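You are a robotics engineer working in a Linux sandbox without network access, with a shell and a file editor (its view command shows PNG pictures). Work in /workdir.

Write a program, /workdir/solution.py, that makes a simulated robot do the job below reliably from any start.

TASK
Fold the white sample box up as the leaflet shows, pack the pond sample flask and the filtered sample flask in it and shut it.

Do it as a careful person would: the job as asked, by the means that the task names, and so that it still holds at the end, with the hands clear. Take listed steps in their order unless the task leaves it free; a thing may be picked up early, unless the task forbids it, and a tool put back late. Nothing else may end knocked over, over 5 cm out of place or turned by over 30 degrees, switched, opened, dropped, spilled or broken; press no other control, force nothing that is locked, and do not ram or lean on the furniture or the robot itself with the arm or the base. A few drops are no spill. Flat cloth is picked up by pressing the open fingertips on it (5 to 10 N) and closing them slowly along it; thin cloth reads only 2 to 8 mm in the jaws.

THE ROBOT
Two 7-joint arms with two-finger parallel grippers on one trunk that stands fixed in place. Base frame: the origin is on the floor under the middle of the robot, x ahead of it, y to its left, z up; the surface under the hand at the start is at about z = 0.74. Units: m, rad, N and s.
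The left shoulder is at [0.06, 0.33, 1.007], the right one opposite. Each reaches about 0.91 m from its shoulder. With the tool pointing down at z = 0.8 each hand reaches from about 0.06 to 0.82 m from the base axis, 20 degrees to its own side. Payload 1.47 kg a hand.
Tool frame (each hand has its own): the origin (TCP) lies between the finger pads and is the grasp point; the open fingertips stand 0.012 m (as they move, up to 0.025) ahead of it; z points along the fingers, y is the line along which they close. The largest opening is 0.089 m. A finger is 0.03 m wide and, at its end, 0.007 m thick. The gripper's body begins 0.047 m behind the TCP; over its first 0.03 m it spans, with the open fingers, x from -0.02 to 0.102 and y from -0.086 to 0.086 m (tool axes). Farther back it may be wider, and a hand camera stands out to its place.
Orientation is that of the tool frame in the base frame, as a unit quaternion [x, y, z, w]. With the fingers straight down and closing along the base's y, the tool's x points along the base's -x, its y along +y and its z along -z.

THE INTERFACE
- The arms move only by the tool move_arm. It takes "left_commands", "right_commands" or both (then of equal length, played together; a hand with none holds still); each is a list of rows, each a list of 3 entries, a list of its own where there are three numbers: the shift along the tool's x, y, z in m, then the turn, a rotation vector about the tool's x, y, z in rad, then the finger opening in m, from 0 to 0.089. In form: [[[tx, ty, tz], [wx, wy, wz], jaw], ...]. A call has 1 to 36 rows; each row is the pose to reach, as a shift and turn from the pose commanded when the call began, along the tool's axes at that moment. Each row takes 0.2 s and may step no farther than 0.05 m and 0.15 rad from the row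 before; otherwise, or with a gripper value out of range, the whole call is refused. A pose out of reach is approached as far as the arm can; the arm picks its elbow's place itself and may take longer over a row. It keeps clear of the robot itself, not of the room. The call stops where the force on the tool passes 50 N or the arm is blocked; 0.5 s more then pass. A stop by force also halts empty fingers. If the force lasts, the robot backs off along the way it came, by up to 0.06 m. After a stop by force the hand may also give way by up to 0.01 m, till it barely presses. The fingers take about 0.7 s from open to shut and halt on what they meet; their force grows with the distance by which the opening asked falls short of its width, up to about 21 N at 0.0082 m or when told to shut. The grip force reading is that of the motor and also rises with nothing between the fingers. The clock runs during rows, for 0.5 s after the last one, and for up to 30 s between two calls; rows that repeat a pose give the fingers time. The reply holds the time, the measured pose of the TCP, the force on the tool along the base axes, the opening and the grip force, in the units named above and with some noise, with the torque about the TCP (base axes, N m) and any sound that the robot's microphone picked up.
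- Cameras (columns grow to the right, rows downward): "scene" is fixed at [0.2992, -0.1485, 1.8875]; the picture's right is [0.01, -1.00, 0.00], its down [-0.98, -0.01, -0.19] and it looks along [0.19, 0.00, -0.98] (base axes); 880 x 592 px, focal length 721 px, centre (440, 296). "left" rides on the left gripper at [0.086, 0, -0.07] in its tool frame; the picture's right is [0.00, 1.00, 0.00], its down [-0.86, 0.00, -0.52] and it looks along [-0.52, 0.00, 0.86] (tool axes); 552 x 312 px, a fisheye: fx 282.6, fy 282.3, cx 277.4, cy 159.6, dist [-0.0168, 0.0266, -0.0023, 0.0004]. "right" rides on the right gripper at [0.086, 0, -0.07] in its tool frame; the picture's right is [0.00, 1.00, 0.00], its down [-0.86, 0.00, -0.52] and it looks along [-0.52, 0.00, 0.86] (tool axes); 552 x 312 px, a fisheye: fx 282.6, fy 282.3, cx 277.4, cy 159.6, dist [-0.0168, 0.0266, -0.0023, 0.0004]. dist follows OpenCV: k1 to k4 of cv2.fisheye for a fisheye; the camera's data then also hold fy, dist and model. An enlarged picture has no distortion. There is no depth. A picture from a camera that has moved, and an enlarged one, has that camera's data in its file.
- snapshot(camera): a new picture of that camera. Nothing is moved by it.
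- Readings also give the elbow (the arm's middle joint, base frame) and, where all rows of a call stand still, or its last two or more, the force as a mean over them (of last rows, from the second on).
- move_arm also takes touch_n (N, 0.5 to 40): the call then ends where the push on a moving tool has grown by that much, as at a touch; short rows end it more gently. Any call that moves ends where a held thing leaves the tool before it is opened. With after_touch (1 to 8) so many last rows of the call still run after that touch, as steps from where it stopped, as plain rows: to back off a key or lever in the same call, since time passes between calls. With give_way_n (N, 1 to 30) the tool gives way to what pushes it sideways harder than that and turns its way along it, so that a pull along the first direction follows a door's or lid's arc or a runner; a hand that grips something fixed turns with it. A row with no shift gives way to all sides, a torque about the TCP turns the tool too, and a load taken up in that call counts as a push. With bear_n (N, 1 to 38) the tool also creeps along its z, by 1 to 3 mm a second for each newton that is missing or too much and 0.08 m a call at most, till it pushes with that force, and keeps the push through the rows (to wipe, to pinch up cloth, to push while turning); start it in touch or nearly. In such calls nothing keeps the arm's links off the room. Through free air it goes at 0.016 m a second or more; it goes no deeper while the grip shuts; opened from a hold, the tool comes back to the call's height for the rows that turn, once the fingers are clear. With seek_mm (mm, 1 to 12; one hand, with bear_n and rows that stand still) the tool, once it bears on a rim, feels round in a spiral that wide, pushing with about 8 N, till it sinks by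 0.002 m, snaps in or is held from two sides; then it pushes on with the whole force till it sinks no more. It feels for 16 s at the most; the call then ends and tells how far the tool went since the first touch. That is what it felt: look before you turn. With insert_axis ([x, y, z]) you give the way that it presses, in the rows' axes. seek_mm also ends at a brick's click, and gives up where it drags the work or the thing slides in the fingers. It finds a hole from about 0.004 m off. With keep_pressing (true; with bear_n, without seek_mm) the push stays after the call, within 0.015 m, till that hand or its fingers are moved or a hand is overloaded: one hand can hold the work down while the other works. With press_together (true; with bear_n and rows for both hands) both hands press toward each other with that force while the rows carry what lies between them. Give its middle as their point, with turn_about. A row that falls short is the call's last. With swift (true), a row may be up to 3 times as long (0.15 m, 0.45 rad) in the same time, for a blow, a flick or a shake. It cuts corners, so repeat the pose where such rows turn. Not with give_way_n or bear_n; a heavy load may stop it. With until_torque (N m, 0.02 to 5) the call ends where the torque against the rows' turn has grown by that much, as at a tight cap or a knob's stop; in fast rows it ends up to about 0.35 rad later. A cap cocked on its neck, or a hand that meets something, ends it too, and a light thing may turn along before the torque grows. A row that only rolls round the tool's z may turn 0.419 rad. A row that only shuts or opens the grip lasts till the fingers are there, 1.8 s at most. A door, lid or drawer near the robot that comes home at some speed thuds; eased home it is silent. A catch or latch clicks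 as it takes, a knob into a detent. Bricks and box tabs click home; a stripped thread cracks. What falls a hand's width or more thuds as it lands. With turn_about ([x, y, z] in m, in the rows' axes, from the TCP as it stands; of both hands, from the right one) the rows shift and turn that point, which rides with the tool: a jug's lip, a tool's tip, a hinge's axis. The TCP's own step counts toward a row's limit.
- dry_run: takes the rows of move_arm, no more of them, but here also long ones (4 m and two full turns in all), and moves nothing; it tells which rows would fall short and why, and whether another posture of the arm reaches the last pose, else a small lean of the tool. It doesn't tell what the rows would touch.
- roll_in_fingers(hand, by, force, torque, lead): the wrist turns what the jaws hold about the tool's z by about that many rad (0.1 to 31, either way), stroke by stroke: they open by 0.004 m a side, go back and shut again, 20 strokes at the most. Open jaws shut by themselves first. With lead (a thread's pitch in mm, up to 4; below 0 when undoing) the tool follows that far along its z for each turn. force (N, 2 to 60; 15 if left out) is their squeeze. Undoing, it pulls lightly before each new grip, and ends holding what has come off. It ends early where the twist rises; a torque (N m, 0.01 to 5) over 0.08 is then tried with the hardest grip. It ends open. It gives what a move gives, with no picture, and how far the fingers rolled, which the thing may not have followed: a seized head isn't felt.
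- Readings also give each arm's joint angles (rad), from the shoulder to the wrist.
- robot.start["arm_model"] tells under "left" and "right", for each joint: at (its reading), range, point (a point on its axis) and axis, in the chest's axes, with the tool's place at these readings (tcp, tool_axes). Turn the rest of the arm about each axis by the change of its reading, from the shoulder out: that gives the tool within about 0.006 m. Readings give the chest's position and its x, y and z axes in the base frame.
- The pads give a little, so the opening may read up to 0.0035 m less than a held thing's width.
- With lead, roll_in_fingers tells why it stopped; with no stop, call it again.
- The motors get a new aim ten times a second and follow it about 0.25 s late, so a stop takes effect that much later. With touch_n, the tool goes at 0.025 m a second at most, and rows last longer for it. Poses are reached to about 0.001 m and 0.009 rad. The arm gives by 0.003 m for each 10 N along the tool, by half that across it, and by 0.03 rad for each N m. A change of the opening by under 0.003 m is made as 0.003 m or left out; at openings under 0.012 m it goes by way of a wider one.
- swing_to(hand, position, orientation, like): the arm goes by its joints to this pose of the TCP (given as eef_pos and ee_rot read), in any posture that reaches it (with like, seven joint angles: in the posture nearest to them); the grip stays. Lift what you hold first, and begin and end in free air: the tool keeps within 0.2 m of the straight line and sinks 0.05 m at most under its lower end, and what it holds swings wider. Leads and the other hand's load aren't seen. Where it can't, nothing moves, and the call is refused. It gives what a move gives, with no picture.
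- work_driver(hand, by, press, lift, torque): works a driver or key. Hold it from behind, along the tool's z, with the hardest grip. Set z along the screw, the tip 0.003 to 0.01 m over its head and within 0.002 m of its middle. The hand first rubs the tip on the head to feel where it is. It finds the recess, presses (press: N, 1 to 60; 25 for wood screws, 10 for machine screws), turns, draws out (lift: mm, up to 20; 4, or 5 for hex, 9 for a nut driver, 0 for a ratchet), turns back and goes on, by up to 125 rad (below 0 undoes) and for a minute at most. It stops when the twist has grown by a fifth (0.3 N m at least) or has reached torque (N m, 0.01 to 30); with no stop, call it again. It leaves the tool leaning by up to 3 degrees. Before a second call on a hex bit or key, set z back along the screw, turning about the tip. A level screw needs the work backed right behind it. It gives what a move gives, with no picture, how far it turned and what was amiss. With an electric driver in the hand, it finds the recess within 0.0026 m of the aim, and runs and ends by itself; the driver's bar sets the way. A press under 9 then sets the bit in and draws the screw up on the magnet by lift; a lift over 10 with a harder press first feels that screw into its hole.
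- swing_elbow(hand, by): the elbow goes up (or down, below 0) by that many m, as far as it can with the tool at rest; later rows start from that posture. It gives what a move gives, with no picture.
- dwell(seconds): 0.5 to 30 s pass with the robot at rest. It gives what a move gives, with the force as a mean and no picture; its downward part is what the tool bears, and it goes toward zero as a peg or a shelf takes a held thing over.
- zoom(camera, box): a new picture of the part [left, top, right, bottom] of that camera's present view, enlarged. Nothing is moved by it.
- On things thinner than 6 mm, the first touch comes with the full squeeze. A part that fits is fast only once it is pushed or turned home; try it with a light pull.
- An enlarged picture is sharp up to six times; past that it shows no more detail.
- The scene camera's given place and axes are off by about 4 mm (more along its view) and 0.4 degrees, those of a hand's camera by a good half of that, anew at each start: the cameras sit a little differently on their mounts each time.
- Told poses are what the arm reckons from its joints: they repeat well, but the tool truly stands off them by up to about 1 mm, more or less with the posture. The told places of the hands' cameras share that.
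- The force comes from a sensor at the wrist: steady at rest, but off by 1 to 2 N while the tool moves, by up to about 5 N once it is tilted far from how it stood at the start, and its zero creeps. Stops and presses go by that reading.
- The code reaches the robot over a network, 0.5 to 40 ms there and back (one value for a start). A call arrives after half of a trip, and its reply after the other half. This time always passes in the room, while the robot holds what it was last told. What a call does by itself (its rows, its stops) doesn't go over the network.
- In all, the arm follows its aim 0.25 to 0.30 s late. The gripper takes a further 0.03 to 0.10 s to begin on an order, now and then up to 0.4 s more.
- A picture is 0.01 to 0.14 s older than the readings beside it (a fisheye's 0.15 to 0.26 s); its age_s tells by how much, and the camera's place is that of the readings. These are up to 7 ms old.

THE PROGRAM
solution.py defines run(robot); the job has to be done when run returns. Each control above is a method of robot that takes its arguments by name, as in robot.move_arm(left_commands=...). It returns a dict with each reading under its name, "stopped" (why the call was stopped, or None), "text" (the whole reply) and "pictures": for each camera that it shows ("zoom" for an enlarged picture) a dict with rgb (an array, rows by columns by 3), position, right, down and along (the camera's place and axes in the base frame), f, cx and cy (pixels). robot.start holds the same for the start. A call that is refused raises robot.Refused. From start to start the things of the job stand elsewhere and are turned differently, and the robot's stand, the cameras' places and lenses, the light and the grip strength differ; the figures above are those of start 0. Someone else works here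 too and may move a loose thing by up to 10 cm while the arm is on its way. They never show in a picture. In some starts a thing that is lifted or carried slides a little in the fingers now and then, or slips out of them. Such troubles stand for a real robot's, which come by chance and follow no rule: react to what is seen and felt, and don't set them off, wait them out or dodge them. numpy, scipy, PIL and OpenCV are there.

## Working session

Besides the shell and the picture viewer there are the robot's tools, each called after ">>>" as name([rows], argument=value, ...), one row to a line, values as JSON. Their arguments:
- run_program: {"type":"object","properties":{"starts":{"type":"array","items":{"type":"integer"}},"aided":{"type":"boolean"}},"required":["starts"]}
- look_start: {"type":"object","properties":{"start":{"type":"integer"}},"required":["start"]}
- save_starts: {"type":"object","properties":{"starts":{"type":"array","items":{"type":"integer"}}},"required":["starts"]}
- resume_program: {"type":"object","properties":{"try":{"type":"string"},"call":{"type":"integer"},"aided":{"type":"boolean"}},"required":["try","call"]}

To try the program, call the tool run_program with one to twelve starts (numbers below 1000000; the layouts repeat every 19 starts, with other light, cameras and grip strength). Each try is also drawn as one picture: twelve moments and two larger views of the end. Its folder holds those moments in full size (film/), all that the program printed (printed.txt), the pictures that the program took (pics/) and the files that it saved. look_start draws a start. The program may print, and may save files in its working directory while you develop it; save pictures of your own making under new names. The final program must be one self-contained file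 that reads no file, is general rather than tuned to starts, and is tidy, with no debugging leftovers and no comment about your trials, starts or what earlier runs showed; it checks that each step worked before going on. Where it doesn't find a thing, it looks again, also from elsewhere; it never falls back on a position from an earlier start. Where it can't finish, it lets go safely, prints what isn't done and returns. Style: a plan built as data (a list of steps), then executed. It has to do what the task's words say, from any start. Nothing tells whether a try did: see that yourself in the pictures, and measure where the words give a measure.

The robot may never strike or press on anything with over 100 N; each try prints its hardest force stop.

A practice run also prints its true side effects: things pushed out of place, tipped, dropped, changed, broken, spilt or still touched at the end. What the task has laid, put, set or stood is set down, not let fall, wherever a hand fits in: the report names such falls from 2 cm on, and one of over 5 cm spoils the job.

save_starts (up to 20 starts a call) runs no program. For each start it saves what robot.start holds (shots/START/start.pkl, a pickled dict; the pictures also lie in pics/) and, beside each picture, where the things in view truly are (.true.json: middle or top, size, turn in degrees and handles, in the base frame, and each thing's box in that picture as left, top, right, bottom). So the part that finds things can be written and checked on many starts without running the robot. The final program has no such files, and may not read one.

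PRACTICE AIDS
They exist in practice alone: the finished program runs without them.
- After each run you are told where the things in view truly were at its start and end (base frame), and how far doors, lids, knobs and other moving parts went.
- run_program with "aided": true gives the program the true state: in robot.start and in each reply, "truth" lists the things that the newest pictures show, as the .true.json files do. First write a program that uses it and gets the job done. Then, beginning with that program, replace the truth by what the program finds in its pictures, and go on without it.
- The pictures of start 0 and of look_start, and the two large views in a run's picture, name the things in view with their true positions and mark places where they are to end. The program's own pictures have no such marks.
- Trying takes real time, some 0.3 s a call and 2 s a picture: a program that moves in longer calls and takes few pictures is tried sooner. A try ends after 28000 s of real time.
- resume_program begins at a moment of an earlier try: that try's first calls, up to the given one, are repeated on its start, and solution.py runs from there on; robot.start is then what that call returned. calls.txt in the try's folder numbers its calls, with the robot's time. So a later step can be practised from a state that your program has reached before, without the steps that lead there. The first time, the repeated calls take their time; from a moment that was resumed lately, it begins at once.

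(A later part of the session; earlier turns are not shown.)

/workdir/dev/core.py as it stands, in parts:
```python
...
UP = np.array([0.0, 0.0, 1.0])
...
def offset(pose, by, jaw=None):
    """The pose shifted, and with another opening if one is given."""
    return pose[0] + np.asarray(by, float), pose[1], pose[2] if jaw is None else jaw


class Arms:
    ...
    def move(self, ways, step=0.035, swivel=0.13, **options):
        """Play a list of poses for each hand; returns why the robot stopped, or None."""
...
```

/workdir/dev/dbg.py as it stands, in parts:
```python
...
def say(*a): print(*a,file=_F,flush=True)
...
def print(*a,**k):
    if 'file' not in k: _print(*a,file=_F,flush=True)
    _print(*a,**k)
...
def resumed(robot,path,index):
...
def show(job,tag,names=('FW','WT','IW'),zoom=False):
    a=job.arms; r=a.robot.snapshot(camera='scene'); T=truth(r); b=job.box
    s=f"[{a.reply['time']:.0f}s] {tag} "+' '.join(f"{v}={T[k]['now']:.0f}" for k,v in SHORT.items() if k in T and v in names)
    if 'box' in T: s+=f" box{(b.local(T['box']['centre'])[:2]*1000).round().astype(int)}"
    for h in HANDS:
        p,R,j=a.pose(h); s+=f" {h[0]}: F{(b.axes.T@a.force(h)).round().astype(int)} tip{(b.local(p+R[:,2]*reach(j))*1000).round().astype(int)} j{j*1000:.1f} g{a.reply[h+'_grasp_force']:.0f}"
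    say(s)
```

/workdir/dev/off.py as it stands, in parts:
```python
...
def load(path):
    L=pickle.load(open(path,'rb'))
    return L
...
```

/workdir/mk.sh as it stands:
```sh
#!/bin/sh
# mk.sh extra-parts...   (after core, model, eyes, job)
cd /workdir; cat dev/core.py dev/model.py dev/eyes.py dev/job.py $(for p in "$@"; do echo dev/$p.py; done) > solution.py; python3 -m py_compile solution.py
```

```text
truly, at the end (base frame, m): white sample box wall top middle [0.459, -0.006, 0.801], turned to 86.0 degrees (shut 90.0, open 0.0); white sample box lid middle [0.459, -0.082, 0.8], turned to 92.3 degrees (shut 90.0, open 0.0); white sample box lid flap middle [0.459, -0.015, 0.775], turned to 87.5 degrees (shut 90.0, open 0.0); white sample box inner wall middle [0.459, -0.01, 0.772], turned to 93.2 degrees (shut 90.0, open 0.0); white sample box front wall middle [0.459, -0.003, 0.771], turned to 89.5 degrees (shut 90.0, open 0.0); white sample box right lid wing middle [0.376, -0.078, 0.778], turned to 88.2 degrees (shut 90.0, open 0.0); white sample box right side middle [0.372, -0.074, 0.771], turned to 89.5 degrees (shut 90.0, open 0.0); white sample box left side middle [0.545, -0.075, 0.771], turned to 89.5 degrees (shut 90.0, open 0.0); white sample box back wall middle [0.458, -0.147, 0.771], turned to 87.8 degrees (shut 90.0, open 0.0); box leaflet middle [0.833, -0.222, 0.873], turned -92.0 degrees
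truly, parts that move: white sample box lid flap turns from 90 (shut) to 0 (open) degrees: -0 at the start, -0 to 113.9 on the way, 87.5 at the end; white sample box left lid wing turns from 90 (shut) to 0 (open) degrees: 0 at the start, 0 to 148.6 on the way, 88.3 at the end; white sample box lid turns from 90 (shut) to 0 (open) degrees: 0 at the start, -0.6 to 92.3 on the way, 92.3 at the end; white sample box left side turns from 90 (shut) to 0 (open) degrees: -0 at the start, -0 to 142.5 on the way, 89.5 at the end; white sample box left front ear turns from 90 (shut) to 0 (open) degrees: -0 at the start, -17 to 147 on the way, 89.6 at the end; white sample box right lid wing turns from 90 (shut) to 0 (open) degrees: 0 at the start, 0 to 142.6 on the way, 88.2 at the end; white sample box front wall turns from 90 (shut) to 0 (open) degrees: -0 at the start, -0.5 to 90.5 on the way, 89.5 at the end; white sample box left back ear turns from 90 (shut) to 0 (open) degrees: 0 at the start, -17 to 145.4 on the way, 89.5 at the end
Trying to lift the near wing: a probing move was cut short (stopped in row 5 (right hand): the force on the tool passed its limit at 50 N (the readings are from after the stop); the commanded pose is now the measured one).
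The box is folded and shut, with both flasks in it.

start 22: the program ran to its end; ended at 984 s after 496 calls; force stops 0; side effects: none; picture: runs/058_start22/film.png
truly, at the start (base frame, m): white sample box middle [0.537, -0.103, 0.741], turned 142.0 degrees; pond sample flask middle [0.625, 0.149, 0.749], turned -161.0 degrees; white sample box inside top [0.536, -0.105, 0.743], turned 142.0 degrees; filtered sample flask middle [0.412, 0.081, 0.749], turned 90.0 degrees; white sample box lid middle [0.415, -0.259, 0.741], turned to -0.0 degrees (shut 90.0, open 0.0); white sample box back wall middle [0.474, -0.183, 0.741], turned to -0.0 degrees (shut 90.0, open 0.0); white sample box right lid wing middle [0.331, -0.197, 0.741], turned to 0.0 degrees (shut 90.0, open 0.0); white sample box right front ear middle [0.506, 0.045, 0.741], turned to -0.0 degrees (shut 90.0, open 0.0); white sample box right back ear middle [0.385, -0.109, 0.741], turned to 0.0 degrees (shut 90.0, open 0.0); white sample box right side middle [0.445, -0.032, 0.741], turned to -0.0 degrees (shut 90.0, open 0.0); white sample box lid flap middle [0.358, -0.33, 0.741], turned to -0.0 degrees (shut 90.0, open 0.0); white sample box left lid wing middle [0.495, -0.325, 0.741], turned to 0.0 degrees (shut 90.0, open 0.0); white sample box left back ear middle [0.568, -0.252, 0.741], turned to 0.0 degrees (shut 90.0, open 0.0); white sample box left side middle [0.628, -0.175, 0.741], turned to -0.0 degrees (shut 90.0, open 0.0); white sample box front wall middle [0.599, -0.024, 0.741], turned to -0.0 degrees (shut 90.0, open 0.0); white sample box wall top middle [0.619, 0.002, 0.741], turned to -0.0 degrees (shut 90.0, open 0.0)
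truly, at the end (base frame, m): white sample box wall top middle [0.45, -0.011, 0.801], turned to 85.9 degrees (shut 90.0, open 0.0); white sample box lid middle [0.448, -0.085, 0.8], turned to 90.8 degrees (shut 90.0, open 0.0); white sample box lid flap middle [0.449, -0.019, 0.775], turned to 89.3 degrees (shut 90.0, open 0.0); white sample box inner wall middle [0.45, -0.015, 0.772], turned to 93.4 degrees (shut 90.0, open 0.0); white sample box front wall middle [0.45, -0.008, 0.771], turned to 89.5 degrees (shut 90.0, open 0.0); white sample box right lid wing middle [0.365, -0.08, 0.778], turned to 88.2 degrees (shut 90.0, open 0.0); white sample box right side middle [0.361, -0.078, 0.771], turned to 89.3 degrees (shut 90.0, open 0.0); white sample box left side middle [0.535, -0.082, 0.771], turned to 89.3 degrees (shut 90.0, open 0.0); white sample box back wall middle [0.446, -0.152, 0.771], turned to 89.5 degrees (shut 90.0, open 0.0)
truly, parts that move: white sample box lid turns from 90 (shut) to 0 (open) degrees: -0 at the start, -0.6 to 90.8 on the way, 90.8 at the end; white sample box back wall turns from 90 (shut) to 0 (open) degrees: -0 at the start, -1.3 to 90.4 on the way, 89.5 at the end; white sample box right lid wing turns from 90 (shut) to 0 (open) degrees: 0 at the start, -0.8 to 141.2 on the way, 88.2 at the end; white sample box right front ear turns from 90 (shut) to 0 (open) degrees: -0 at the start, -11.9 to 145.8 on the way, 89.6 at the end; white sample box right back ear turns from 90 (shut) to 0 (open) degrees: 0 at the start, -11.9 to 146.8 on the way, 89.6 at the end; white sample box right side turns from 90 (shut) to 0 (open) degrees: -0 at the start, -0.1 to 140.6 on the way, 89.3 at the end; white sample box lid flap turns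 from 90 (shut) to 0 (open) degrees: -0 at the start, -0 to 113 on the way, 89.3 at the end; white sample box left lid wing turns from 90 (shut) to 0 (open) degrees: 0 at the start, 0 to 149.5 on the way, 88.9 at the end
The box is folded and shut, with both flasks in it.

start 23: the program ran to its end; ended at 967 s after 486 calls; force stops 0; side effects: none; picture: runs/058_start23/film.png
truly, at the start (base frame, m): white sample box middle [0.599, -0.134, 0.741], turned 170.0 degrees; pond sample flask middle [0.425, 0.187, 0.749], turned -114.0 degrees; white sample box inside top [0.599, -0.135, 0.743], turned 170.0 degrees; filtered sample flask middle [0.431, 0.067, 0.749], turned -102.0 degrees; white sample box right lid wing middle [0.462, -0.313, 0.741], turned to 0.0 degrees (shut 90.0, open 0.0); white sample box right back ear middle [0.468, -0.209, 0.741], turned to 0.0 degrees (shut 90.0, open 0.0); white sample box lid middle [0.565, -0.328, 0.741], turned to 0.0 degrees (shut 90.0, open 0.0); white sample box back wall middle [0.582, -0.233, 0.741], turned to -0.0 degrees (shut 90.0, open 0.0); white sample box right side middle [0.485, -0.113, 0.741], turned to -0.0 degrees (shut 90.0, open 0.0); white sample box lid flap middle [0.549, -0.418, 0.741], turned to -0.0 degrees (shut 90.0, open 0.0); white sample box left lid wing middle [0.667, -0.349, 0.741], turned to 0.0 degrees (shut 90.0, open 0.0); white sample box left back ear middle [0.696, -0.25, 0.741], turned to 0.0 degrees (shut 90.0, open 0.0); white sample box right front ear middle [0.502, -0.017, 0.741], turned to -0.0 degrees (shut 90.0, open 0.0); white sample box left side middle [0.714, -0.154, 0.741], turned to -0.0 degrees (shut 90.0, open 0.0); white sample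 box front wall middle [0.617, -0.034, 0.741], turned to -0.0 degrees (shut 90.0, open 0.0); white sample box wall top middle [0.623, -0.002, 0.741], turned to -0.0 degrees (shut 90.0, open 0.0)
truly, at the end (base frame, m): white sample box wall top middle [0.458, -0.009, 0.801], turned to 84.9 degrees (shut 90.0, open 0.0); white sample box lid middle [0.457, -0.082, 0.8], turned to 90.4 degrees (shut 90.0, open 0.0); white sample box lid flap middle [0.458, -0.016, 0.775], turned to 89.7 degrees (shut 90.0, open 0.0); white sample box inner wall middle [0.458, -0.012, 0.772], turned to 94.4 degrees (shut 90.0, open 0.0); white sample box front wall middle [0.458, -0.005, 0.771], turned to 89.5 degrees (shut 90.0, open 0.0); white sample box right lid wing middle [0.374, -0.077, 0.778], turned to 88.2 degrees (shut 90.0, open 0.0); white sample box right side middle [0.37, -0.075, 0.771], turned to 89.2 degrees (shut 90.0, open 0.0); white sample box left side middle [0.544, -0.079, 0.771], turned to 89.3 degrees (shut 90.0, open 0.0); white sample box back wall middle [0.455, -0.149, 0.771], turned to 89.6 degrees (shut 90.0, open 0.0)
truly, parts that move: white sample box right lid wing turns from 90 (shut) to 0 (open) degrees: 0 at the start, 0 to 141.5 on the way, 88.2 at the end; white sample box right back ear turns from 90 (shut) to 0 (open) degrees: 0 at the start, -16.1 to 146.4 on the way, 90.1 at the end; white sample box lid turns from 90 (shut) to 0 (open) degrees: 0 at the start, -0.5 to 90.4 on the way, 90.4 at the end; white sample box back wall turns from 90 (shut) to 0 (open) degrees: -0 at the start, -1.5 to 90.4 on the way, 89.6 at the end; white sample box right side turns from 90 (shut) to 0 (open) degrees: -0 at the start, -0.1 to 142.1 on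 the way, 89.2 at the end; white sample box lid flap turns from 90 (shut) to 0 (open) degrees: -0 at the start, -0 to 113.4 on the way, 89.7 at the end; white sample box left lid wing turns from 90 (shut) to 0 (open) degrees: 0 at the start, 0 to 146.8 on the way, 88.2 at the end; white sample box left back ear turns from 90 (shut) to 0 (open) degrees: 0 at the start, -13.3 to 146.4 on the way, 89.6 at the end
The box is folded and shut, with both flasks in it.

start 24: the program ran to its end; ended at 932 s after 465 calls; force stops 0; side effects: none; picture: runs/058_start24/film.png
truly, at the start (base frame, m): white sample box middle [0.465, -0.067, 0.741], turned 173.0 degrees; pond sample flask middle [0.419, 0.195, 0.749], turned 11.0 degrees; white sample box inside top [0.465, -0.069, 0.743], turned 173.0 degrees; filtered sample flask middle [0.614, 0.2, 0.749], turned 89.0 degrees; white sample box back wall middle [0.453, -0.168, 0.741], turned to -0.0 degrees (shut 90.0, open 0.0); white sample box right back ear middle [0.338, -0.151, 0.741], turned to 0.0 degrees (shut 90.0, open 0.0); white sample box lid middle [0.442, -0.263, 0.741], turned to 0.0 degrees (shut 90.0, open 0.0); white sample box right lid wing middle [0.338, -0.255, 0.741], turned to 0.0 degrees (shut 90.0, open 0.0); white sample box left back ear middle [0.569, -0.178, 0.741], turned to 0.0 degrees (shut 90.0, open 0.0); white sample box right side middle [0.349, -0.054, 0.741], turned to -0.0 degrees (shut 90.0, open 0.0); white sample box left lid wing middle [0.545, -0.279, 0.741], turned to 0.0 degrees (shut 90.0, open 0.0); white sample box left side middle [0.58, -0.081, 0.741], turned to -0.0 degrees (shut 90.0, open 0.0); white sample box lid flap middle [0.432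, -0.354, 0.741], turned to -0.0 degrees (shut 90.0, open 0.0); white sample box front wall middle [0.477, 0.033, 0.741], turned to -0.0 degrees (shut 90.0, open 0.0); white sample box right front ear middle [0.361, 0.043, 0.741], turned to -0.0 degrees (shut 90.0, open 0.0); white sample box wall top middle [0.48, 0.066, 0.741], turned to -0.0 degrees (shut 90.0, open 0.0)
truly, at the end (base frame, m): white sample box wall top middle [0.462, -0.01, 0.801], turned to 84.5 degrees (shut 90.0, open 0.0); white sample box lid middle [0.461, -0.083, 0.799], turned to 91.3 degrees (shut 90.0, open 0.0); white sample box lid flap middle [0.462, -0.017, 0.773], turned to 88.9 degrees (shut 90.0, open 0.0); white sample box inner wall middle [0.462, -0.013, 0.772], turned to 94.8 degrees (shut 90.0, open 0.0); white sample box front wall middle [0.462, -0.006, 0.771], turned to 89.5 degrees (shut 90.0, open 0.0); white sample box right lid wing middle [0.378, -0.079, 0.777], turned to 88.2 degrees (shut 90.0, open 0.0); white sample box right side middle [0.374, -0.077, 0.771], turned to 89.4 degrees (shut 90.0, open 0.0); white sample box left side middle [0.548, -0.079, 0.771], turned to 89.4 degrees (shut 90.0, open 0.0); white sample box back wall middle [0.46, -0.15, 0.771], turned to 90.0 degrees (shut 90.0, open 0.0); box leaflet middle [0.817, -0.063, 0.873], turned -100.0 degrees
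truly, parts that move: white sample box back wall turns from 90 (shut) to 0 (open) degrees: -0 at the start, -3.3 to 90.4 on the way, 90 at the end; white sample box right back ear turns from 90 (shut) to 0 (open) degrees: 0 at the start, -11.7 to 146.9 on the way, 89.6 at the end; white sample box lid turns from 90 (shut) to 0 (open) degrees: 0 at the start, -0.5 to 91.3 on the way, 91.3 at the end; white sample box right lid wing turns from 90 (shut) to 0 (open) degrees: 0 at the start, 0 to 141.9 on the way, 88.2 at the end; white sample box left back ear turns from 90 (shut) to 0 (open) degrees: 0 at the start, -14.6 to 152.6 on the way, 90 at the end; white sample box right side turns from 90 (shut) to 0 (open) degrees: -0 at the start, -0.1 to 140.5 on the way, 89.4 at the end; white sample box left lid wing turns from 90 (shut) to 0 (open) degrees: 0 at the start, 0 to 150.3 on the way, 89.4 at the end; white sample box left side turns from 90 (shut) to 0 (open) degrees: -0 at the start, -0 to 141.9 on the way, 89.4 at the end
The box is folded and shut, with both flasks in it.

start 25: the program ran to its end; ended at 994 s after 529 calls; force stops 0; side effects: none; picture: runs/058_start25/film.png
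truly, at the start (base frame, m): white sample box middle [0.519, -0.224, 0.741], turned 154.0 degrees; pond sample flask middle [0.468, 0.059, 0.749], turned 55.0 degrees; white sample box inside top [0.519, -0.226, 0.743], turned 154.0 degrees; filtered sample flask middle [0.364, -0.008, 0.749], turned 162.0 degrees; white sample box right front ear middle [0.458, -0.086, 0.741], turned to -0.0 degrees (shut 90.0, open 0.0); white sample box inner wall middle [0.593, -0.075, 0.741], turned to -0.0 degrees (shut 90.0, open 0.0); white sample box lid middle [0.432, -0.401, 0.741], turned to -0.0 degrees (shut 90.0, open 0.0); white sample box right lid wing middle [0.337, -0.358, 0.741], turned to 0.0 degrees (shut 90.0, open 0.0); white sample box back wall middle [0.475, -0.315, 0.741], turned to -0.0 degrees (shut 90.0, open 0.0); white sample box wall top middle [0.579, -0.104, 0.741], turned to -0.0 degrees (shut 90.0, open 0.0); white sample box right back ear middle [0.372, -0.261, 0.741], turned to 0.0 degrees (shut 90.0, open 0.0); white sample box front wall middle [0.564, -0.134, 0.741], turned to -0.0 degrees (shut 90.0, open 0.0); white sample box lid flap middle [0.392, -0.483, 0.741], turned to -0.0 degrees (shut 90.0, open 0.0); white sample box left lid wing middle [0.524, -0.45, 0.741], turned to 0.0 degrees (shut 90.0, open 0.0); white sample box right side middle [0.415, -0.173, 0.741], turned to -0.0 degrees (shut 90.0, open 0.0); white sample box left back ear middle [0.58, -0.363, 0.741], turned to 0.0 degrees (shut 90.0, open 0.0)
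truly, at the end (base frame, m): white sample box wall top middle [0.459, -0.011, 0.801], turned to 85.0 degrees (shut 90.0, open 0.0); white sample box lid middle [0.458, -0.085, 0.8], turned to 90.7 degrees (shut 90.0, open 0.0); white sample box lid flap middle [0.459, -0.018, 0.775], turned to 89.4 degrees (shut 90.0, open 0.0); white sample box inner wall middle [0.459, -0.015, 0.772], turned to 94.3 degrees (shut 90.0, open 0.0); white sample box front wall middle [0.459, -0.008, 0.771], turned to 89.5 degrees (shut 90.0, open 0.0); white sample box right lid wing middle [0.375, -0.08, 0.778], turned to 88.2 degrees (shut 90.0, open 0.0); white sample box right side middle [0.371, -0.078, 0.771], turned to 89.3 degrees (shut 90.0, open 0.0); white sample box left side middle [0.545, -0.081, 0.771], turned to 89.3 degrees (shut 90.0, open 0.0); white sample box back wall middle [0.457, -0.151, 0.771], turned to 89.5 degrees (shut 90.0, open 0.0); box leaflet middle [0.818, -0.148, 0.873], turned -98.0 degrees
truly, parts that move: white sample box right front ear turns from 90 (shut) to 0 (open) degrees: -0 at the start, -13.1 to 145.6 on the way, 89.6 at the end; white sample box inner wall turns from 90 (shut) to 0 (open) degrees: -0 at the start, -0 to 123.8 on the way, 94.3 at the end; white sample box lid turns from 90 (shut) to 0 (open) degrees: -0 at the start, -0.6 to 90.7 on the way, 90.7 at the end; white sample box right lid wing turns from 90 (shut) to 0 (open) degrees: 0 at the start, 0 to 142.2 on the way, 88.2 at the end; white sample box back wall turns from 90 (shut) to 0 (open) degrees: -0 at the start, -1.3 to 90.4 on the way, 89.5 at the end; white sample box wall top turns from 90 (shut) to 0 (open) degrees: -0 at the start, -0.4 to 87.6 on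 the way, 85 at the end; white sample box right back ear turns from 90 (shut) to 0 (open) degrees: 0 at the start, -13 to 146.7 on the way, 89.6 at the end; white sample box front wall turns from 90 (shut) to 0 (open) degrees: -0 at the start, -0.6 to 90.5 on the way, 89.5 at the end
Trying to lift the near side: a probing move was cut short (stopped in row 4 (right hand): the arm was blocked (arm near the robot's body); the commanded pose is now the measured one).
The box is folded and shut, with both flasks in it.

start 26: the program ran to its end; ended at 310 s after 176 calls; force stops 0; side effects: none; picture: runs/058_start26/film.png
truly, at the start (base frame, m): white sample box middle [0.51, -0.201, 0.741], turned -152.0 degrees; pond sample flask middle [0.517, 0.107, 0.749], turned 128.0 degrees; white sample box inside top [0.51, -0.202, 0.743], turned -152.0 degrees; filtered sample flask middle [0.629, 0.042, 0.749], turned 58.0 degrees; white sample box right side middle [0.407, -0.256, 0.741], turned to -0.0 degrees (shut 90.0, open 0.0); white sample box right back ear middle [0.453, -0.342, 0.741], turned to 0.0 degrees (shut 90.0, open 0.0); white sample box back wall middle [0.557, -0.29, 0.741], turned to -0.0 degrees (shut 90.0, open 0.0); white sample box right front ear middle [0.361, -0.17, 0.741], turned to -0.0 degrees (shut 90.0, open 0.0); white sample box right lid wing middle [0.513, -0.427, 0.741], turned to 0.0 degrees (shut 90.0, open 0.0); white sample box front wall middle [0.462, -0.112, 0.741], turned to -0.0 degrees (shut 90.0, open 0.0); white sample box lid middle [0.603, -0.375, 0.741], turned to -0.0 degrees (shut 90.0, open 0.0); white sample box inner wall middle [0.431, -0.054, 0.741], turned to -0.0 degrees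 (shut 90.0, open 0.0); white sample box left side middle [0.612, -0.146, 0.741], turned to -0.0 degrees (shut 90.0, open 0.0); white sample box left back ear middle [0.658, -0.232, 0.741], turned to 0.0 degrees (shut 90.0, open 0.0); white sample box wall top middle [0.446, -0.083, 0.741], turned to -0.0 degrees (shut 90.0, open 0.0); white sample box left front ear middle [0.566, -0.06, 0.741], turned to -0.0 degrees (shut 90.0, open 0.0)
truly, at the end (base frame, m): white sample box middle [0.42, -0.2, 0.742], turned -179.0 degrees; pond sample flask middle [0.517, 0.107, 0.749], turned 128.0 degrees; white sample box inside top [0.42, -0.202, 0.743], turned -179.0 degrees; filtered sample flask middle [0.629, 0.042, 0.749], turned 58.0 degrees; white sample box lid middle [0.422, -0.398, 0.741], turned to 0.5 degrees (shut 90.0, open 0.0); white sample box left front ear middle [0.483, -0.129, 0.777], turned to 85.9 degrees (shut 90.0, open 0.0); white sample box back wall middle [0.421, -0.302, 0.742], turned to -0.7 degrees (shut 90.0, open 0.0); white sample box left side middle [0.513, -0.199, 0.771], turned to 77.4 degrees (shut 90.0, open 0.0); white sample box lid flap middle [0.423, -0.489, 0.742], turned to 0.1 degrees (shut 90.0, open 0.0); white sample box left lid wing middle [0.526, -0.4, 0.742], turned to 0.1 degrees (shut 90.0, open 0.0); white sample box right lid wing middle [0.318, -0.402, 0.742], turned to 0.1 degrees (shut 90.0, open 0.0); white sample box right back ear middle [0.33, -0.299, 0.771], turned to -0.9 degrees (shut 90.0, open 0.0); white sample box left back ear middle [0.514, -0.297, 0.771], turned to -1.0 degrees (shut 90.0, open 0.0); white sample box front wall middle [0.419, -0.099, 0.742], turned to 0.6 degrees (shut 90.0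, open 0.0); white sample box right front ear middle [0.357, -0.131, 0.775], turned to 86.2 degrees (shut 90.0, open 0.0); white sample box wall top middle [0.418, -0.066, 0.742], turned to 0.0 degrees (shut 90.0, open 0.0)
truly, parts that move: white sample box right side turns from 90 (shut) to 0 (open) degrees: -0 at the start, -0.1 to 140.7 on the way, 81.9 at the end; white sample box right back ear turns from 90 (shut) to 0 (open) degrees: 0 at the start, -12.2 to 0.1 on the way, -0.9 at the end; white sample box back wall turns from 90 (shut) to 0 (open) degrees: -0 at the start, -3.6 to 0.1 on the way, -0.7 at the end; white sample box right front ear turns from 90 (shut) to 0 (open) degrees: -0 at the start, -12.2 to 145.9 on the way, 86.2 at the end; white sample box right lid wing turns from 90 (shut) to 0 (open) degrees: 0 at the start, 0 to 0.1 on the way, 0.1 at the end; white sample box front wall turns from 90 (shut) to 0 (open) degrees: -0 at the start, -0 to 1.1 on the way, 0.6 at the end; white sample box lid turns from 90 (shut) to 0 (open) degrees: -0 at the start, -0.1 to 2.6 on the way, 0.5 at the end; white sample box inner wall turns from 90 (shut) to 0 (open) degrees: -0 at the start, -0 to -0 on the way, 0 at the end
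Stopped: row 1 steps farther than a row can; nothing moved. Not done: turn in the front ears; turn in the back ears; lift the inner wall; fold the front wall up and latch it; make room for the lid; lift the flap; fold up the flap; lift the near wing; fold up the near wing; lift the far wing; fold up the far wing; lift the lid; fold up the back wall; pack the pond sample flask; pack the filtered sample flask; tuck in the wings and the flap and shut the lid.

start 28: the program ran to its end; ended at 960 s after 495 calls; force stops 0; side effects: none; picture: runs/058_start28/film.png
truly, at the start (base frame, m): white sample box middle [0.422, -0.188, 0.741], turned -147.0 degrees; pond sample flask middle [0.624, 0.024, 0.749], turned 70.0 degrees; white sample box inside top [0.423, -0.189, 0.743], turned -147.0 degrees; filtered sample flask middle [0.406, 0.077, 0.749], turned 51.0 degrees; white sample box back wall middle [0.477, -0.273, 0.741], turned to -0.0 degrees (shut 90.0, open 0.0); white sample box right back ear middle [0.378, -0.333, 0.741], turned to 0.0 degrees (shut 90.0, open 0.0); white sample box right side middle [0.325, -0.251, 0.741], turned to -0.0 degrees (shut 90.0, open 0.0); white sample box lid middle [0.529, -0.354, 0.741], turned to -0.0 degrees (shut 90.0, open 0.0); white sample box right lid wing middle [0.443, -0.413, 0.741], turned to 0.0 degrees (shut 90.0, open 0.0); white sample box left back ear middle [0.573, -0.208, 0.741], turned to 0.0 degrees (shut 90.0, open 0.0); white sample box left front ear middle [0.467, -0.043, 0.741], turned to -0.0 degrees (shut 90.0, open 0.0); white sample box left side middle [0.52, -0.125, 0.741], turned to -0.0 degrees (shut 90.0, open 0.0); white sample box front wall middle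 [0.368, -0.103, 0.741], turned to -0.0 degrees (shut 90.0, open 0.0); white sample box left lid wing middle [0.618, -0.3, 0.741], turned to 0.0 degrees (shut 90.0, open 0.0); white sample box right front ear middle [0.272, -0.168, 0.741], turned to -0.0 degrees (shut 90.0, open 0.0); white sample box inner wall middle [0.332, -0.048, 0.741], turned to -0.0 degrees (shut 90.0, open 0.0)
truly, at the end (base frame, m): white sample box wall top middle [0.458, -0.008, 0.801], turned to 85.5 degrees (shut 90.0, open 0.0); white sample box lid middle [0.458, -0.082, 0.8], turned to 91.2 degrees (shut 90.0, open 0.0); white sample box lid flap middle [0.458, -0.015, 0.774], turned to 88.9 degrees (shut 90.0, open 0.0); white sample box inner wall middle [0.458, -0.011, 0.772], turned to 93.8 degrees (shut 90.0, open 0.0); white sample box front wall middle [0.458, -0.004, 0.771], turned to 89.5 degrees (shut 90.0, open 0.0); white sample box right lid wing middle [0.375, -0.078, 0.778], turned to 88.2 degrees (shut 90.0, open 0.0); white sample box right side middle [0.371, -0.075, 0.771], turned to 89.3 degrees (shut 90.0, open 0.0); white sample box left side middle [0.544, -0.077, 0.771], turned to 89.3 degrees (shut 90.0, open 0.0); white sample box back wall middle [0.457, -0.148, 0.771], turned to 89.5 degrees (shut 90.0, open 0.0); box leaflet middle [0.812, -0.209, 0.873], turned -78.0 degrees
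truly, parts that move: white sample box back wall turns from 90 (shut) to 0 (open) degrees: -0 at the start, -1.3 to 90.4 on the way, 89.5 at the end; white sample box right back ear turns from 90 (shut) to 0 (open) degrees: 0 at the start, -13.6 to 146.8 on the way, 89.6 at the end; white sample box right side turns from 90 (shut) to 0 (open) degrees: -0 at the start, -0.1 to 141.4 on the way, 89.3 at the end; white sample box lid turns from 90 (shut) to 0 (open) degrees: -0 at the start, -0.7 to 91.2 on the way, 91.2 at the end; white sample box right lid wing turns from 90 (shut) to 0 (open) degrees: 0 at the start, 0 to 142.8 on the way, 88.2 at the end; white sample box left back ear turns from 90 (shut) to 0 (open) degrees: 0 at the start, -18.1 to 145.9 on the way, 89.6 at the end; white sample box left front ear turns from 90 (shut) to 0 (open) degrees: -0 at the start, -18.1 to 146.8 on the way, 89.6 at the end; white sample box left side turns from 90 (shut) to 0 (open) degrees: -0 at the start, -0 to 142.9 on the way, 89.3 at the end
The box is folded and shut, with both flasks in it.

start 29: the program ran to its end; ended at 946 s after 471 calls; force stops 0; side effects: none; picture: runs/058_start29/film.png
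truly, at the start (base frame, m): white sample box middle [0.524, -0.006, 0.741], turned -163.0 degrees; pond sample flask middle [0.548, 0.328, 0.749], turned -94.0 degrees; white sample box inside top [0.524, -0.007, 0.743], turned -163.0 degrees; filtered sample flask middle [0.714, 0.202, 0.749], turned 174.0 degrees; white sample box inner wall middle [0.475, 0.154, 0.741], turned to -0.0 degrees (shut 90.0, open 0.0); white sample box right side middle [0.413, -0.04, 0.741], turned to -0.0 degrees (shut 90.0, open 0.0); white sample box right back ear middle [0.441, -0.133, 0.741], turned to 0.0 degrees (shut 90.0, open 0.0); white sample box wall top middle [0.484, 0.123, 0.741], turned to -0.0 degrees (shut 90.0, open 0.0); white sample box right front ear middle [0.384, 0.054, 0.741], turned to -0.0 degrees (shut 90.0, open 0.0); white sample box front wall middle [0.494, 0.091, 0.741], turned to -0.0 degrees (shut 90.0, open 0.0); white sample box back wall middle [0.553, -0.102, 0.741], turned to -0.0 degrees (shut 90.0, open 0.0); white sample box right lid wing middle [0.483, -0.228, 0.741], turned to 0.0 degrees (shut 90.0, open 0.0); white sample box left front ear middle [0.606, 0.122, 0.741], turned to -0.0 degrees (shut 90.0, open 0.0); white sample box lid middle [0.582, -0.194, 0.741], turned to -0.0 degrees (shut 90.0, open 0.0); white sample box left side middle [0.635, 0.028, 0.741], turned to -0.0 degrees (shut 90.0, open 0.0); white sample box left back ear middle [0.663, -0.065, 0.741], turned to 0.0 degrees (shut 90.0, open 0.0)
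truly, at the end (base frame, m): white sample box wall top middle [0.502, 0.021, 0.801], turned to 84.8 degrees (shut 90.0, open 0.0); white sample box lid middle [0.501, -0.053, 0.799], turned to 91.7 degrees (shut 90.0, open 0.0); white sample box inner wall middle [0.502, 0.017, 0.772], turned to 94.5 degrees (shut 90.0, open 0.0); white sample box lid flap middle [0.502, 0.014, 0.772], turned to 88.5 degrees (shut 90.0, open 0.0); white sample box front wall middle [0.502, 0.024, 0.771], turned to 89.5 degrees (shut 90.0, open 0.0); white sample box right side middle [0.415, -0.047, 0.771], turned to 89.4 degrees (shut 90.0, open 0.0); white sample box left side middle [0.588, -0.048, 0.771], turned to 89.4 degrees (shut 90.0, open 0.0); white sample box back wall middle [0.501, -0.119, 0.771], turned to 90.0 degrees (shut 90.0, open 0.0)
truly, parts that move: white sample box inner wall turns from 90 (shut) to 0 (open) degrees: -0 at the start, -0 to 125.2 on the way, 94.5 at the end; white sample box right side turns from 90 (shut) to 0 (open) degrees: -0 at the start, -0.2 to 138.3 on the way, 89.4 at the end; white sample box right back ear turns from 90 (shut) to 0 (open) degrees: 0 at the start, -7.3 to 147 on the way, 89.6 at the end; white sample box wall top turns from 90 (shut) to 0 (open) degrees: -0 at the start, -0.5 to 86.7 on the way, 84.8 at the end; white sample box right front ear turns from 90 (shut) to 0 (open) degrees: -0 at the start, -7.3 to 146.7 on the way, 89.6 at the end; white sample box front wall turns from 90 (shut) to 0 (open) degrees: -0 at the start, -0.1 to 90.5 on the way, 89.5 at the end; white sample box back wall turns from 90 (shut) to 0 (open) degrees: -0 at the start, -2.4 to 90.4 on the way, 90 at the end; white sample box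 right lid wing turns from 90 (shut) to 0 (open) degrees: 0 at the start, -0.3 to 142.4 on the way, 88.2 at the end
The box is folded and shut, with both flasks in it.

start 31: the program ran to its end; ended at 908 s after 463 calls; force stops 0; side effects: none; picture: runs/058_start31/film.png
truly, at the start (base frame, m): white sample box middle [0.579, -0.062, 0.741], turned 170.0 degrees; pond sample flask middle [0.435, 0.165, 0.749], turned 178.0 degrees; white sample box inside top [0.578, -0.064, 0.743], turned 170.0 degrees; filtered sample flask middle [0.638, 0.207, 0.749], turned 169.0 degrees; white sample box back wall middle [0.56, -0.162, 0.741], turned to -0.0 degrees (shut 90.0, open 0.0); white sample box right back ear middle [0.447, -0.137, 0.741], turned to 0.0 degrees (shut 90.0, open 0.0); white sample box lid middle [0.543, -0.256, 0.741], turned to 0.0 degrees (shut 90.0, open 0.0); white sample box right lid wing middle [0.44, -0.241, 0.741], turned to 0.0 degrees (shut 90.0, open 0.0); white sample box right side middle [0.464, -0.041, 0.741], turned to -0.0 degrees (shut 90.0, open 0.0); white sample box left back ear middle [0.675, -0.179, 0.741], turned to 0.0 degrees (shut 90.0, open 0.0); white sample box left lid wing middle [0.645, -0.278, 0.741], turned to 0.0 degrees (shut 90.0, open 0.0); white sample box lid flap middle [0.526, -0.346, 0.741], turned to -0.0 degrees (shut 90.0, open 0.0); white sample box left side middle [0.693, -0.083, 0.741], turned to -0.0 degrees (shut 90.0, open 0.0); white sample box front wall middle [0.597, 0.037, 0.741], turned to -0.0 degrees (shut 90.0, open 0.0); white sample box right front ear middle [0.482, 0.055, 0.741], turned to -0.0 degrees (shut 90.0, open 0.0); white sample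 box wall top middle [0.603, 0.07, 0.741], turned to -0.0 degrees (shut 90.0, open 0.0)
truly, at the end (base frame, m): white sample box wall top middle [0.45, -0.01, 0.801], turned to 84.8 degrees (shut 90.0, open 0.0); white sample box lid middle [0.449, -0.084, 0.8], turned to 91.5 degrees (shut 90.0, open 0.0); white sample box lid flap middle [0.449, -0.017, 0.775], turned to 88.5 degrees (shut 90.0, open 0.0); white sample box inner wall middle [0.45, -0.013, 0.772], turned to 94.4 degrees (shut 90.0, open 0.0); white sample box front wall middle [0.45, -0.006, 0.771], turned to 89.5 degrees (shut 90.0, open 0.0); white sample box right side middle [0.362, -0.077, 0.771], turned to 89.3 degrees (shut 90.0, open 0.0); white sample box left side middle [0.535, -0.079, 0.771], turned to 89.7 degrees (shut 90.0, open 0.0); white sample box back wall middle [0.448, -0.15, 0.771], turned to 88.8 degrees (shut 90.0, open 0.0); box leaflet middle [0.865, -0.256, 0.873], turned -99.0 degrees
truly, parts that move: white sample box back wall turns from 90 (shut) to 0 (open) degrees: -0 at the start, -1.2 to 90.4 on the way, 88.8 at the end; white sample box right back ear turns from 90 (shut) to 0 (open) degrees: 0 at the start, -11.4 to 147.2 on the way, 89.5 at the end; white sample box lid turns from 90 (shut) to 0 (open) degrees: 0 at the start, -0.6 to 91.5 on the way, 91.5 at the end; white sample box right lid wing turns from 90 (shut) to 0 (open) degrees: 0 at the start, -0.3 to 142.3 on the way, 88.2 at the end; white sample box right side turns from 90 (shut) to 0 (open) degrees: -0 at the start, -0.1 to 140.3 on the way, 89.3 at the end; white sample box left back ear turns from 90 (shut) to 0 (open) degrees: 0 at the start, -17.8 to 153.7 on the way, 90 at the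 end; white sample box left lid wing turns from 90 (shut) to 0 (open) degrees: 0 at the start, 0 to 149.7 on the way, 88.7 at the end; white sample box lid flap turns from 90 (shut) to 0 (open) degrees: -0 at the start, -0 to 113.4 on the way, 88.5 at the end
The box is folded and shut, with both flasks in it.

start 34: the program ran to its end; ended at 950 s after 493 calls; force stops 0; side effects: none; picture: runs/058_start34/film.png
truly, at the start (base frame, m): white sample box middle [0.538, -0.154, 0.741], turned 119.0 degrees; pond sample flask middle [0.417, 0.073, 0.749], turned 74.0 degrees; white sample box inside top [0.537, -0.155, 0.743], turned 119.0 degrees; filtered sample flask middle [0.535, 0.161, 0.749], turned 107.0 degrees; white sample box back wall middle [0.45, -0.203, 0.741], turned to -0.0 degrees (shut 90.0, open 0.0); white sample box lid middle [0.366, -0.25, 0.741], turned to -0.0 degrees (shut 90.0, open 0.0); white sample box left back ear middle [0.509, -0.303, 0.741], turned to 0.0 degrees (shut 90.0, open 0.0); white sample box left lid wing middle [0.414, -0.342, 0.741], turned to 0.0 degrees (shut 90.0, open 0.0); white sample box right front ear middle [0.567, -0.005, 0.741], turned to -0.0 degrees (shut 90.0, open 0.0); white sample box right side middle [0.482, -0.052, 0.741], turned to -0.0 degrees (shut 90.0, open 0.0); white sample box right back ear middle [0.397, -0.1, 0.741], turned to 0.0 degrees (shut 90.0, open 0.0); white sample box right lid wing middle [0.312, -0.16, 0.741], turned to 0.0 degrees (shut 90.0, open 0.0); white sample box left side middle [0.595, -0.255, 0.741], turned to -0.0 degrees (shut 90.0, open 0.0); white sample box lid flap middle [0.286, -0.294, 0.741], turned to -0.0 degrees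 (shut 90.0, open 0.0); white sample box front wall middle [0.627, -0.105, 0.741], turned to -0.0 degrees (shut 90.0, open 0.0); white sample box left front ear middle [0.68, -0.208, 0.741], turned to -0.0 degrees (shut 90.0, open 0.0)
truly, at the end (base frame, m): white sample box wall top middle [0.448, -0.004, 0.801], turned to 85.5 degrees (shut 90.0, open 0.0); white sample box lid middle [0.448, -0.079, 0.8], turned to 91.2 degrees (shut 90.0, open 0.0); white sample box lid flap middle [0.448, -0.012, 0.774], turned to 88.9 degrees (shut 90.0, open 0.0); white sample box inner wall middle [0.448, -0.008, 0.772], turned to 93.7 degrees (shut 90.0, open 0.0); white sample box front wall middle [0.448, -0.001, 0.771], turned to 89.5 degrees (shut 90.0, open 0.0); white sample box right lid wing middle [0.365, -0.075, 0.778], turned to 88.2 degrees (shut 90.0, open 0.0); white sample box right side middle [0.361, -0.073, 0.771], turned to 89.3 degrees (shut 90.0, open 0.0); white sample box left side middle [0.534, -0.073, 0.771], turned to 89.5 degrees (shut 90.0, open 0.0); white sample box back wall middle [0.447, -0.145, 0.771], turned to 89.4 degrees (shut 90.0, open 0.0)
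truly, parts that move: white sample box back wall turns from 90 (shut) to 0 (open) degrees: -0 at the start, -1.3 to 90.4 on the way, 89.4 at the end; white sample box lid turns from 90 (shut) to 0 (open) degrees: -0 at the start, -0.6 to 91.2 on the way, 91.2 at the end; white sample box left back ear turns from 90 (shut) to 0 (open) degrees: 0 at the start, -14.9 to 145.8 on the way, 89.6 at the end; white sample box left lid wing turns from 90 (shut) to 0 (open) degrees: 0 at the start, 0 to 148.1 on the way, 88.2 at the end; white sample box right front ear turns from 90 (shut) to 0 (open) degrees: -0 at the start, -11.2 to 146.7 on the way, 89.6 at the end; white sample box right side turns from 90 (shut) to 0 (open) degrees: -0 at the start, -0.2 to 140.2 on the way, 89.3 at the end; white sample box right back ear turns from 90 (shut) to 0 (open) degrees: 0 at the start, -11.2 to 146.9 on the way, 89.6 at the end; white sample box right lid wing turns from 90 (shut) to 0 (open) degrees: 0 at the start, -0.3 to 141.9 on the way, 88.2 at the end
The box is folded and shut, with both flasks in it.
```

```bash
cd /workdir
for s in 19 20 26; do echo == $s; tail -4 runs/058_start$s/trace.txt | cut -c1-330; tail -12 runs/058_start$s/calls.txt | tr '\n' ';'; echo; done; for s in 21 22 23 24 25 28 29 31 34; do echo == $s; grep -v '1[012] mm apart' runs/058_start$s/trace.txt | grep 'ERR\|WRONG\|stop\|!!\| no \|heard [^c]\|Trying' | cut -c1-420; grep -o '#[0-9]* .* @' runs/058_start$s/trace.txt | cut -d' ' -f2- | uniq -d; done
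```

```text
== 19
[231s] #28 lift the near side @0.461,-0.197,180 RS=25
   !! hands 11 mm apart at 17/18
[265s] #30 fold up the near side @0.463,-0.200,180 RS=83
Stopped: row 1 steps farther than a row can; nothing moved. Not done: turn in the front ears; turn in the back ears; lift the inner wall; fold the front wall up and latch it; make room for the lid; lift the flap; fold up the flap; lift the near wing; fold up the near wing; lift the far wing; fold up the far wing; lift the lid; f
172 277.2 s move_arm;173 282.4 s move_arm;174 290.9 s dwell;175 294.9 s move_arm;176 298.5 s move_arm;177 299.3 s move_arm;178 301.9 s move_arm;179 307.1 s move_arm;180 315.6 s dwell;181 316.8 s move_arm;182 318.9 s move_arm;183 320.9 s move_arm;
== 20
   !! hands 12 mm apart at 17/18
[265s] #28 fold up the near side @0.511,-0.167,181 RS=83
[329s] #30 turn in the front ears @0.511,-0.167,181 RFE=88 LFE=90
Stopped: row 1 steps farther than a row can; nothing moved. Not done: turn in the back ears; lift the inner wall; fold the front wall up and latch it; make room for the lid; lift the flap; fold up the flap; lift the near wing; fold up the near wing; lift the far wing; fold up the far wing; lift the lid; fold up the back wall; pa
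189 341.4 s move_arm;190 346.6 s move_arm;191 355.1 s dwell;192 359.3 s move_arm;193 363.0 s move_arm;194 364.5 s move_arm;195 366.9 s move_arm;196 372.9 s move_arm;197 381.4 s dwell;198 382.6 s move_arm;199 385.6 s move_arm;200 387.6 s move_arm;
== 26
   !! hands 11 mm apart at 17/18
   !! hands 12 mm apart at 0/12
[255s] #28 fold up the near side @0.420,-0.200,181 RS=83
Stopped: row 1 steps farther than a row can; nothing moved. Not done: turn in the front ears; turn in the back ears; lift the inner wall; fold the front wall up and latch it; make room for the lid; lift the flap; fold up the flap; lift the near wing; fold up the near wing; lift the far wing; fold up the far wing; lift the lid; f
164 267.0 s move_arm;165 272.1 s move_arm;166 280.6 s dwell;167 284.6 s move_arm;168 288.2 s move_arm;169 289.0 s move_arm;170 291.4 s move_arm;171 296.5 s move_arm;172 305.0 s dwell;173 306.2 s move_arm;174 308.4 s move_arm;175 310.3 s move_arm;
== 21
   [677s] stop: ['right'] stopped in row 5 (right hand): the force on the tool passed its limit at 50 N (the readings are from after the stop); the commanded pose is now the measured one [([0.714, 0.906, 0.22, 1.428, 0.218, 0.515, 0.654], [0.489, -0.2407, 0.7669], [-0.5, 0.2, 1.3]), ([0.04, -0.265, 0.218, 3.035, 0.162, 0.372, 1.667], [0.3006, -0.2794, 0.7646], [-0.5, 0.2, -0.5])]
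Trying to lift the near wing: a probing move was cut short (stopped in row 5 (right hand): the force on the tool passed its limit at 50 N (the readings are from after the stop); the commanded pose is now the measured one).
[690s] #50 lift the near wing @0.449,-0.061,181 RW=7 WRONG RW 7 is 0
find the box and the table @
lay the blank square at th @
lift the far side @
lift the near wing @
== 22
[16s] #0 find the box and the table @0.538,-0.106,142  ERR [ 0.6 -2.8] -0.4
find the box and the table @
== 23
find the box and the table @
== 24
[17s] #0 find the box and the table @0.461,-0.069,174  ERR [-3.6 -2.3] 1.2
find the box and the table @
== 25
   #17 FLASK ERR filtered sample flask [ 0.37  -0.008  0.74 ] 156 [0.364, -0.008, 0.749] 162.0 0
   [259s] stop: ['right'] stopped in row 4 (right hand): the arm was blocked (arm near the robot's body); the commanded pose is now the measured one [([0.305, 0.836, 0.632, 1.738, -0.408, 0.433, 2.627], [0.457, -0.1858, 0.7706], [0.2, 1.5, -0.6]), ([0.056, -0.398, 0.766, 3.042, 0.637, 0.475, 1.765], [0.2516, -0.1941, 0.7688], [-0.1, 0.0, 0.1])]
Trying to lift the near side: a probing move was cut short (stopped in row 4 (right hand): the arm was blocked (arm near the robot's body); the commanded pose is now the measured one).
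find the box and the table @
lay the flasks out of the  @
lift the near side @
== 28
   #68 no filtered sample flask [0.452, 0.148, 0.749]
find the box and the table @
== 29
[16s] #0 find the box and the table @0.523,-0.004,197  ERR [-0.6  2.3] 0.3
   #14 no pond sample flask [0.548, 0.328, 0.749]
find the box and the table @
== 31
[750s] #52 lift the lid @0.447,-0.078,179 BW=16 FL=57 WRONG FL 57 is 66
find the box and the table @
== 34
[16s] #0 find the box and the table @0.535,-0.153,119  ERR [-2.6  0.7] 0.4
[795s] #58 lift the lid @0.446,-0.074,179 BW=16 FL=56 WRONG FL 56 is 66
find the box and the table @
```

```bash
cd /workdir && awk '$2>655 && $2<692' runs/058_start21/calls.txt | tr '\n' ';'; echo; grep -n "lift the near wing\|fold up the flap\|edge" runs/058_start21/trace.txt | cut -c1-200; awk '$2>240 && $2<265' runs/058_start25/calls.txt | tr '\n' ';'; echo; for s in 19 20 21 22 23 24 25 26 28 29 31 34; do grep -h "^edge" runs/058_start$s/trace.txt | cut -c1-11; done | tr '\n' ' '; ls runs/058_start21/film; python3 -c "
import pickle; s=pickle.load(open('shots/0/start.pkl','rb')); print(s['arm_model']['right'])"
```

```text
335 655.7 s dwell;336 657.6 s move_arm;337 658.8 s move_arm;338 661.6 s move_arm;339 665.1 s move_arm;340 665.9 s move_arm;341 666.9 s dwell;342 666.9 s snapshot;343 666.9 s snapshot;344 672.1 s move_arm;345 673.9 s move_arm;346 675.6 s move_arm;347 677.0 s move_arm;348 679.1 s move_arm;349 681.5 s move_arm;350 683.8 s move_arm;351 688.0 s move_arm;352 688.8 s move_arm;353 689.8 s dwell;354 689.8 s snapshot;355 689.8 s snapshot;
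5:edge 0.286 {'pond': (array([0.468, 0.126]), 336), 'filt': (array([0.574, 0.114]), 138)} [array([ 0.5,  1.1, -0.5]), array([ 0.8, -1.1, -0.4])]
23:[667s] #48 fold up the flap @0.448,-0.063,180 FL=66
25:Trying to lift the near wing: a probing move was cut short (stopped in row 5 (right hand): the force on the tool passed its limit at 50 N (the readings are from after the stop); the commanded pose 
26:[690s] #50 lift the near wing @0.449,-0.061,181 RW=7 WRONG RW 7 is 0
27:[728s] #52 lift the near wing @0.452,-0.063,180 RW=22
165 241.4 s dwell;166 244.4 s move_arm;167 245.5 s move_arm;168 248.5 s move_arm;169 250.0 s move_arm;170 250.8 s move_arm;171 251.8 s dwell;172 251.8 s snapshot;173 251.8 s snapshot;174 254.5 s move_arm;175 256.7 s move_arm;176 258.3 s move_arm;177 259.4 s move_arm;178 261.5 s move_arm;179 263.6 s move_arm;
edge 0.336  edge 0.387  edge 0.286  edge 0.336  edge 0.286  edge 0.286  edge 0.286  edge 0.286  edge 0.286  edge 0.386  edge 0.336  edge 0.336  00_0s.png
01_34s.png
02_73s.png
03_118s.png
04_166s.png
05_241s.png
06_343s.png
07_482s.png
08_665s.png
09_783s.png
10_923s.png
11_1033s.png
{'at': [1.36537, -0.60353, -0.77283, 2.08637, -0.40841, 1.51983, -2.43089], 'range': [[-3.05433, 3.05433], [-2.02458, 2.05949], [-3.05433, 3.05433], [-0.05236, 3.15905], [-3.05433, 3.05433], [-1.65806, 3.10669], [-3.05433, 3.05433]], 'point': [[0.06, -0.33, 0.0], [0.06, -0.33, 0.0], [0.0261, -0.4928, 0.2413], [0.0683, -0.47, 0.2626], [0.3502, -0.2675, 0.3156], [0.3502, -0.2675, 0.3156], [0.4077, -0.218, 0.2185]], 'axis': [[0.0, 0.0, 1.0], [-0.979, 0.204, 0.0], [-0.1158, -0.5556, 0.8234], [-0.5836, 0.7088, 0.3962], [0.7563, 0.6521, -0.0525], [-0.653, 0.7574, -0.0004], [-0.0009, -0.0014, -1.0]], 'slides': [False, False, False, False, False, False, False], 'tcp': [0.4076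, -0.2182, 0.0687], 'tool_axes': [[-1.0, -0.0009, 0.0009], [-0.0009, 1.0, -0.0014], [-0.0009, -0.0014, -1.0]]}
```

```bash
cd /workdir && cat > dev/t9.py <<'EOF'
def run(robot):
    j=resumed(robot,'058_start21',48); a=j.arms; N=('RW',)
    say(robot.start['text']); show(j,'start',N)
    robot.snapshot(camera='right')
    a.move({'right':[offset(a.aim['right'],-UP*.014)]},step=.003,touch_n=3); say(a.reply['text']); show(j,'x',N)
    robot.snapshot(camera='right')
EOF
./mk.sh dbg t9
```

```text
(no output)
```

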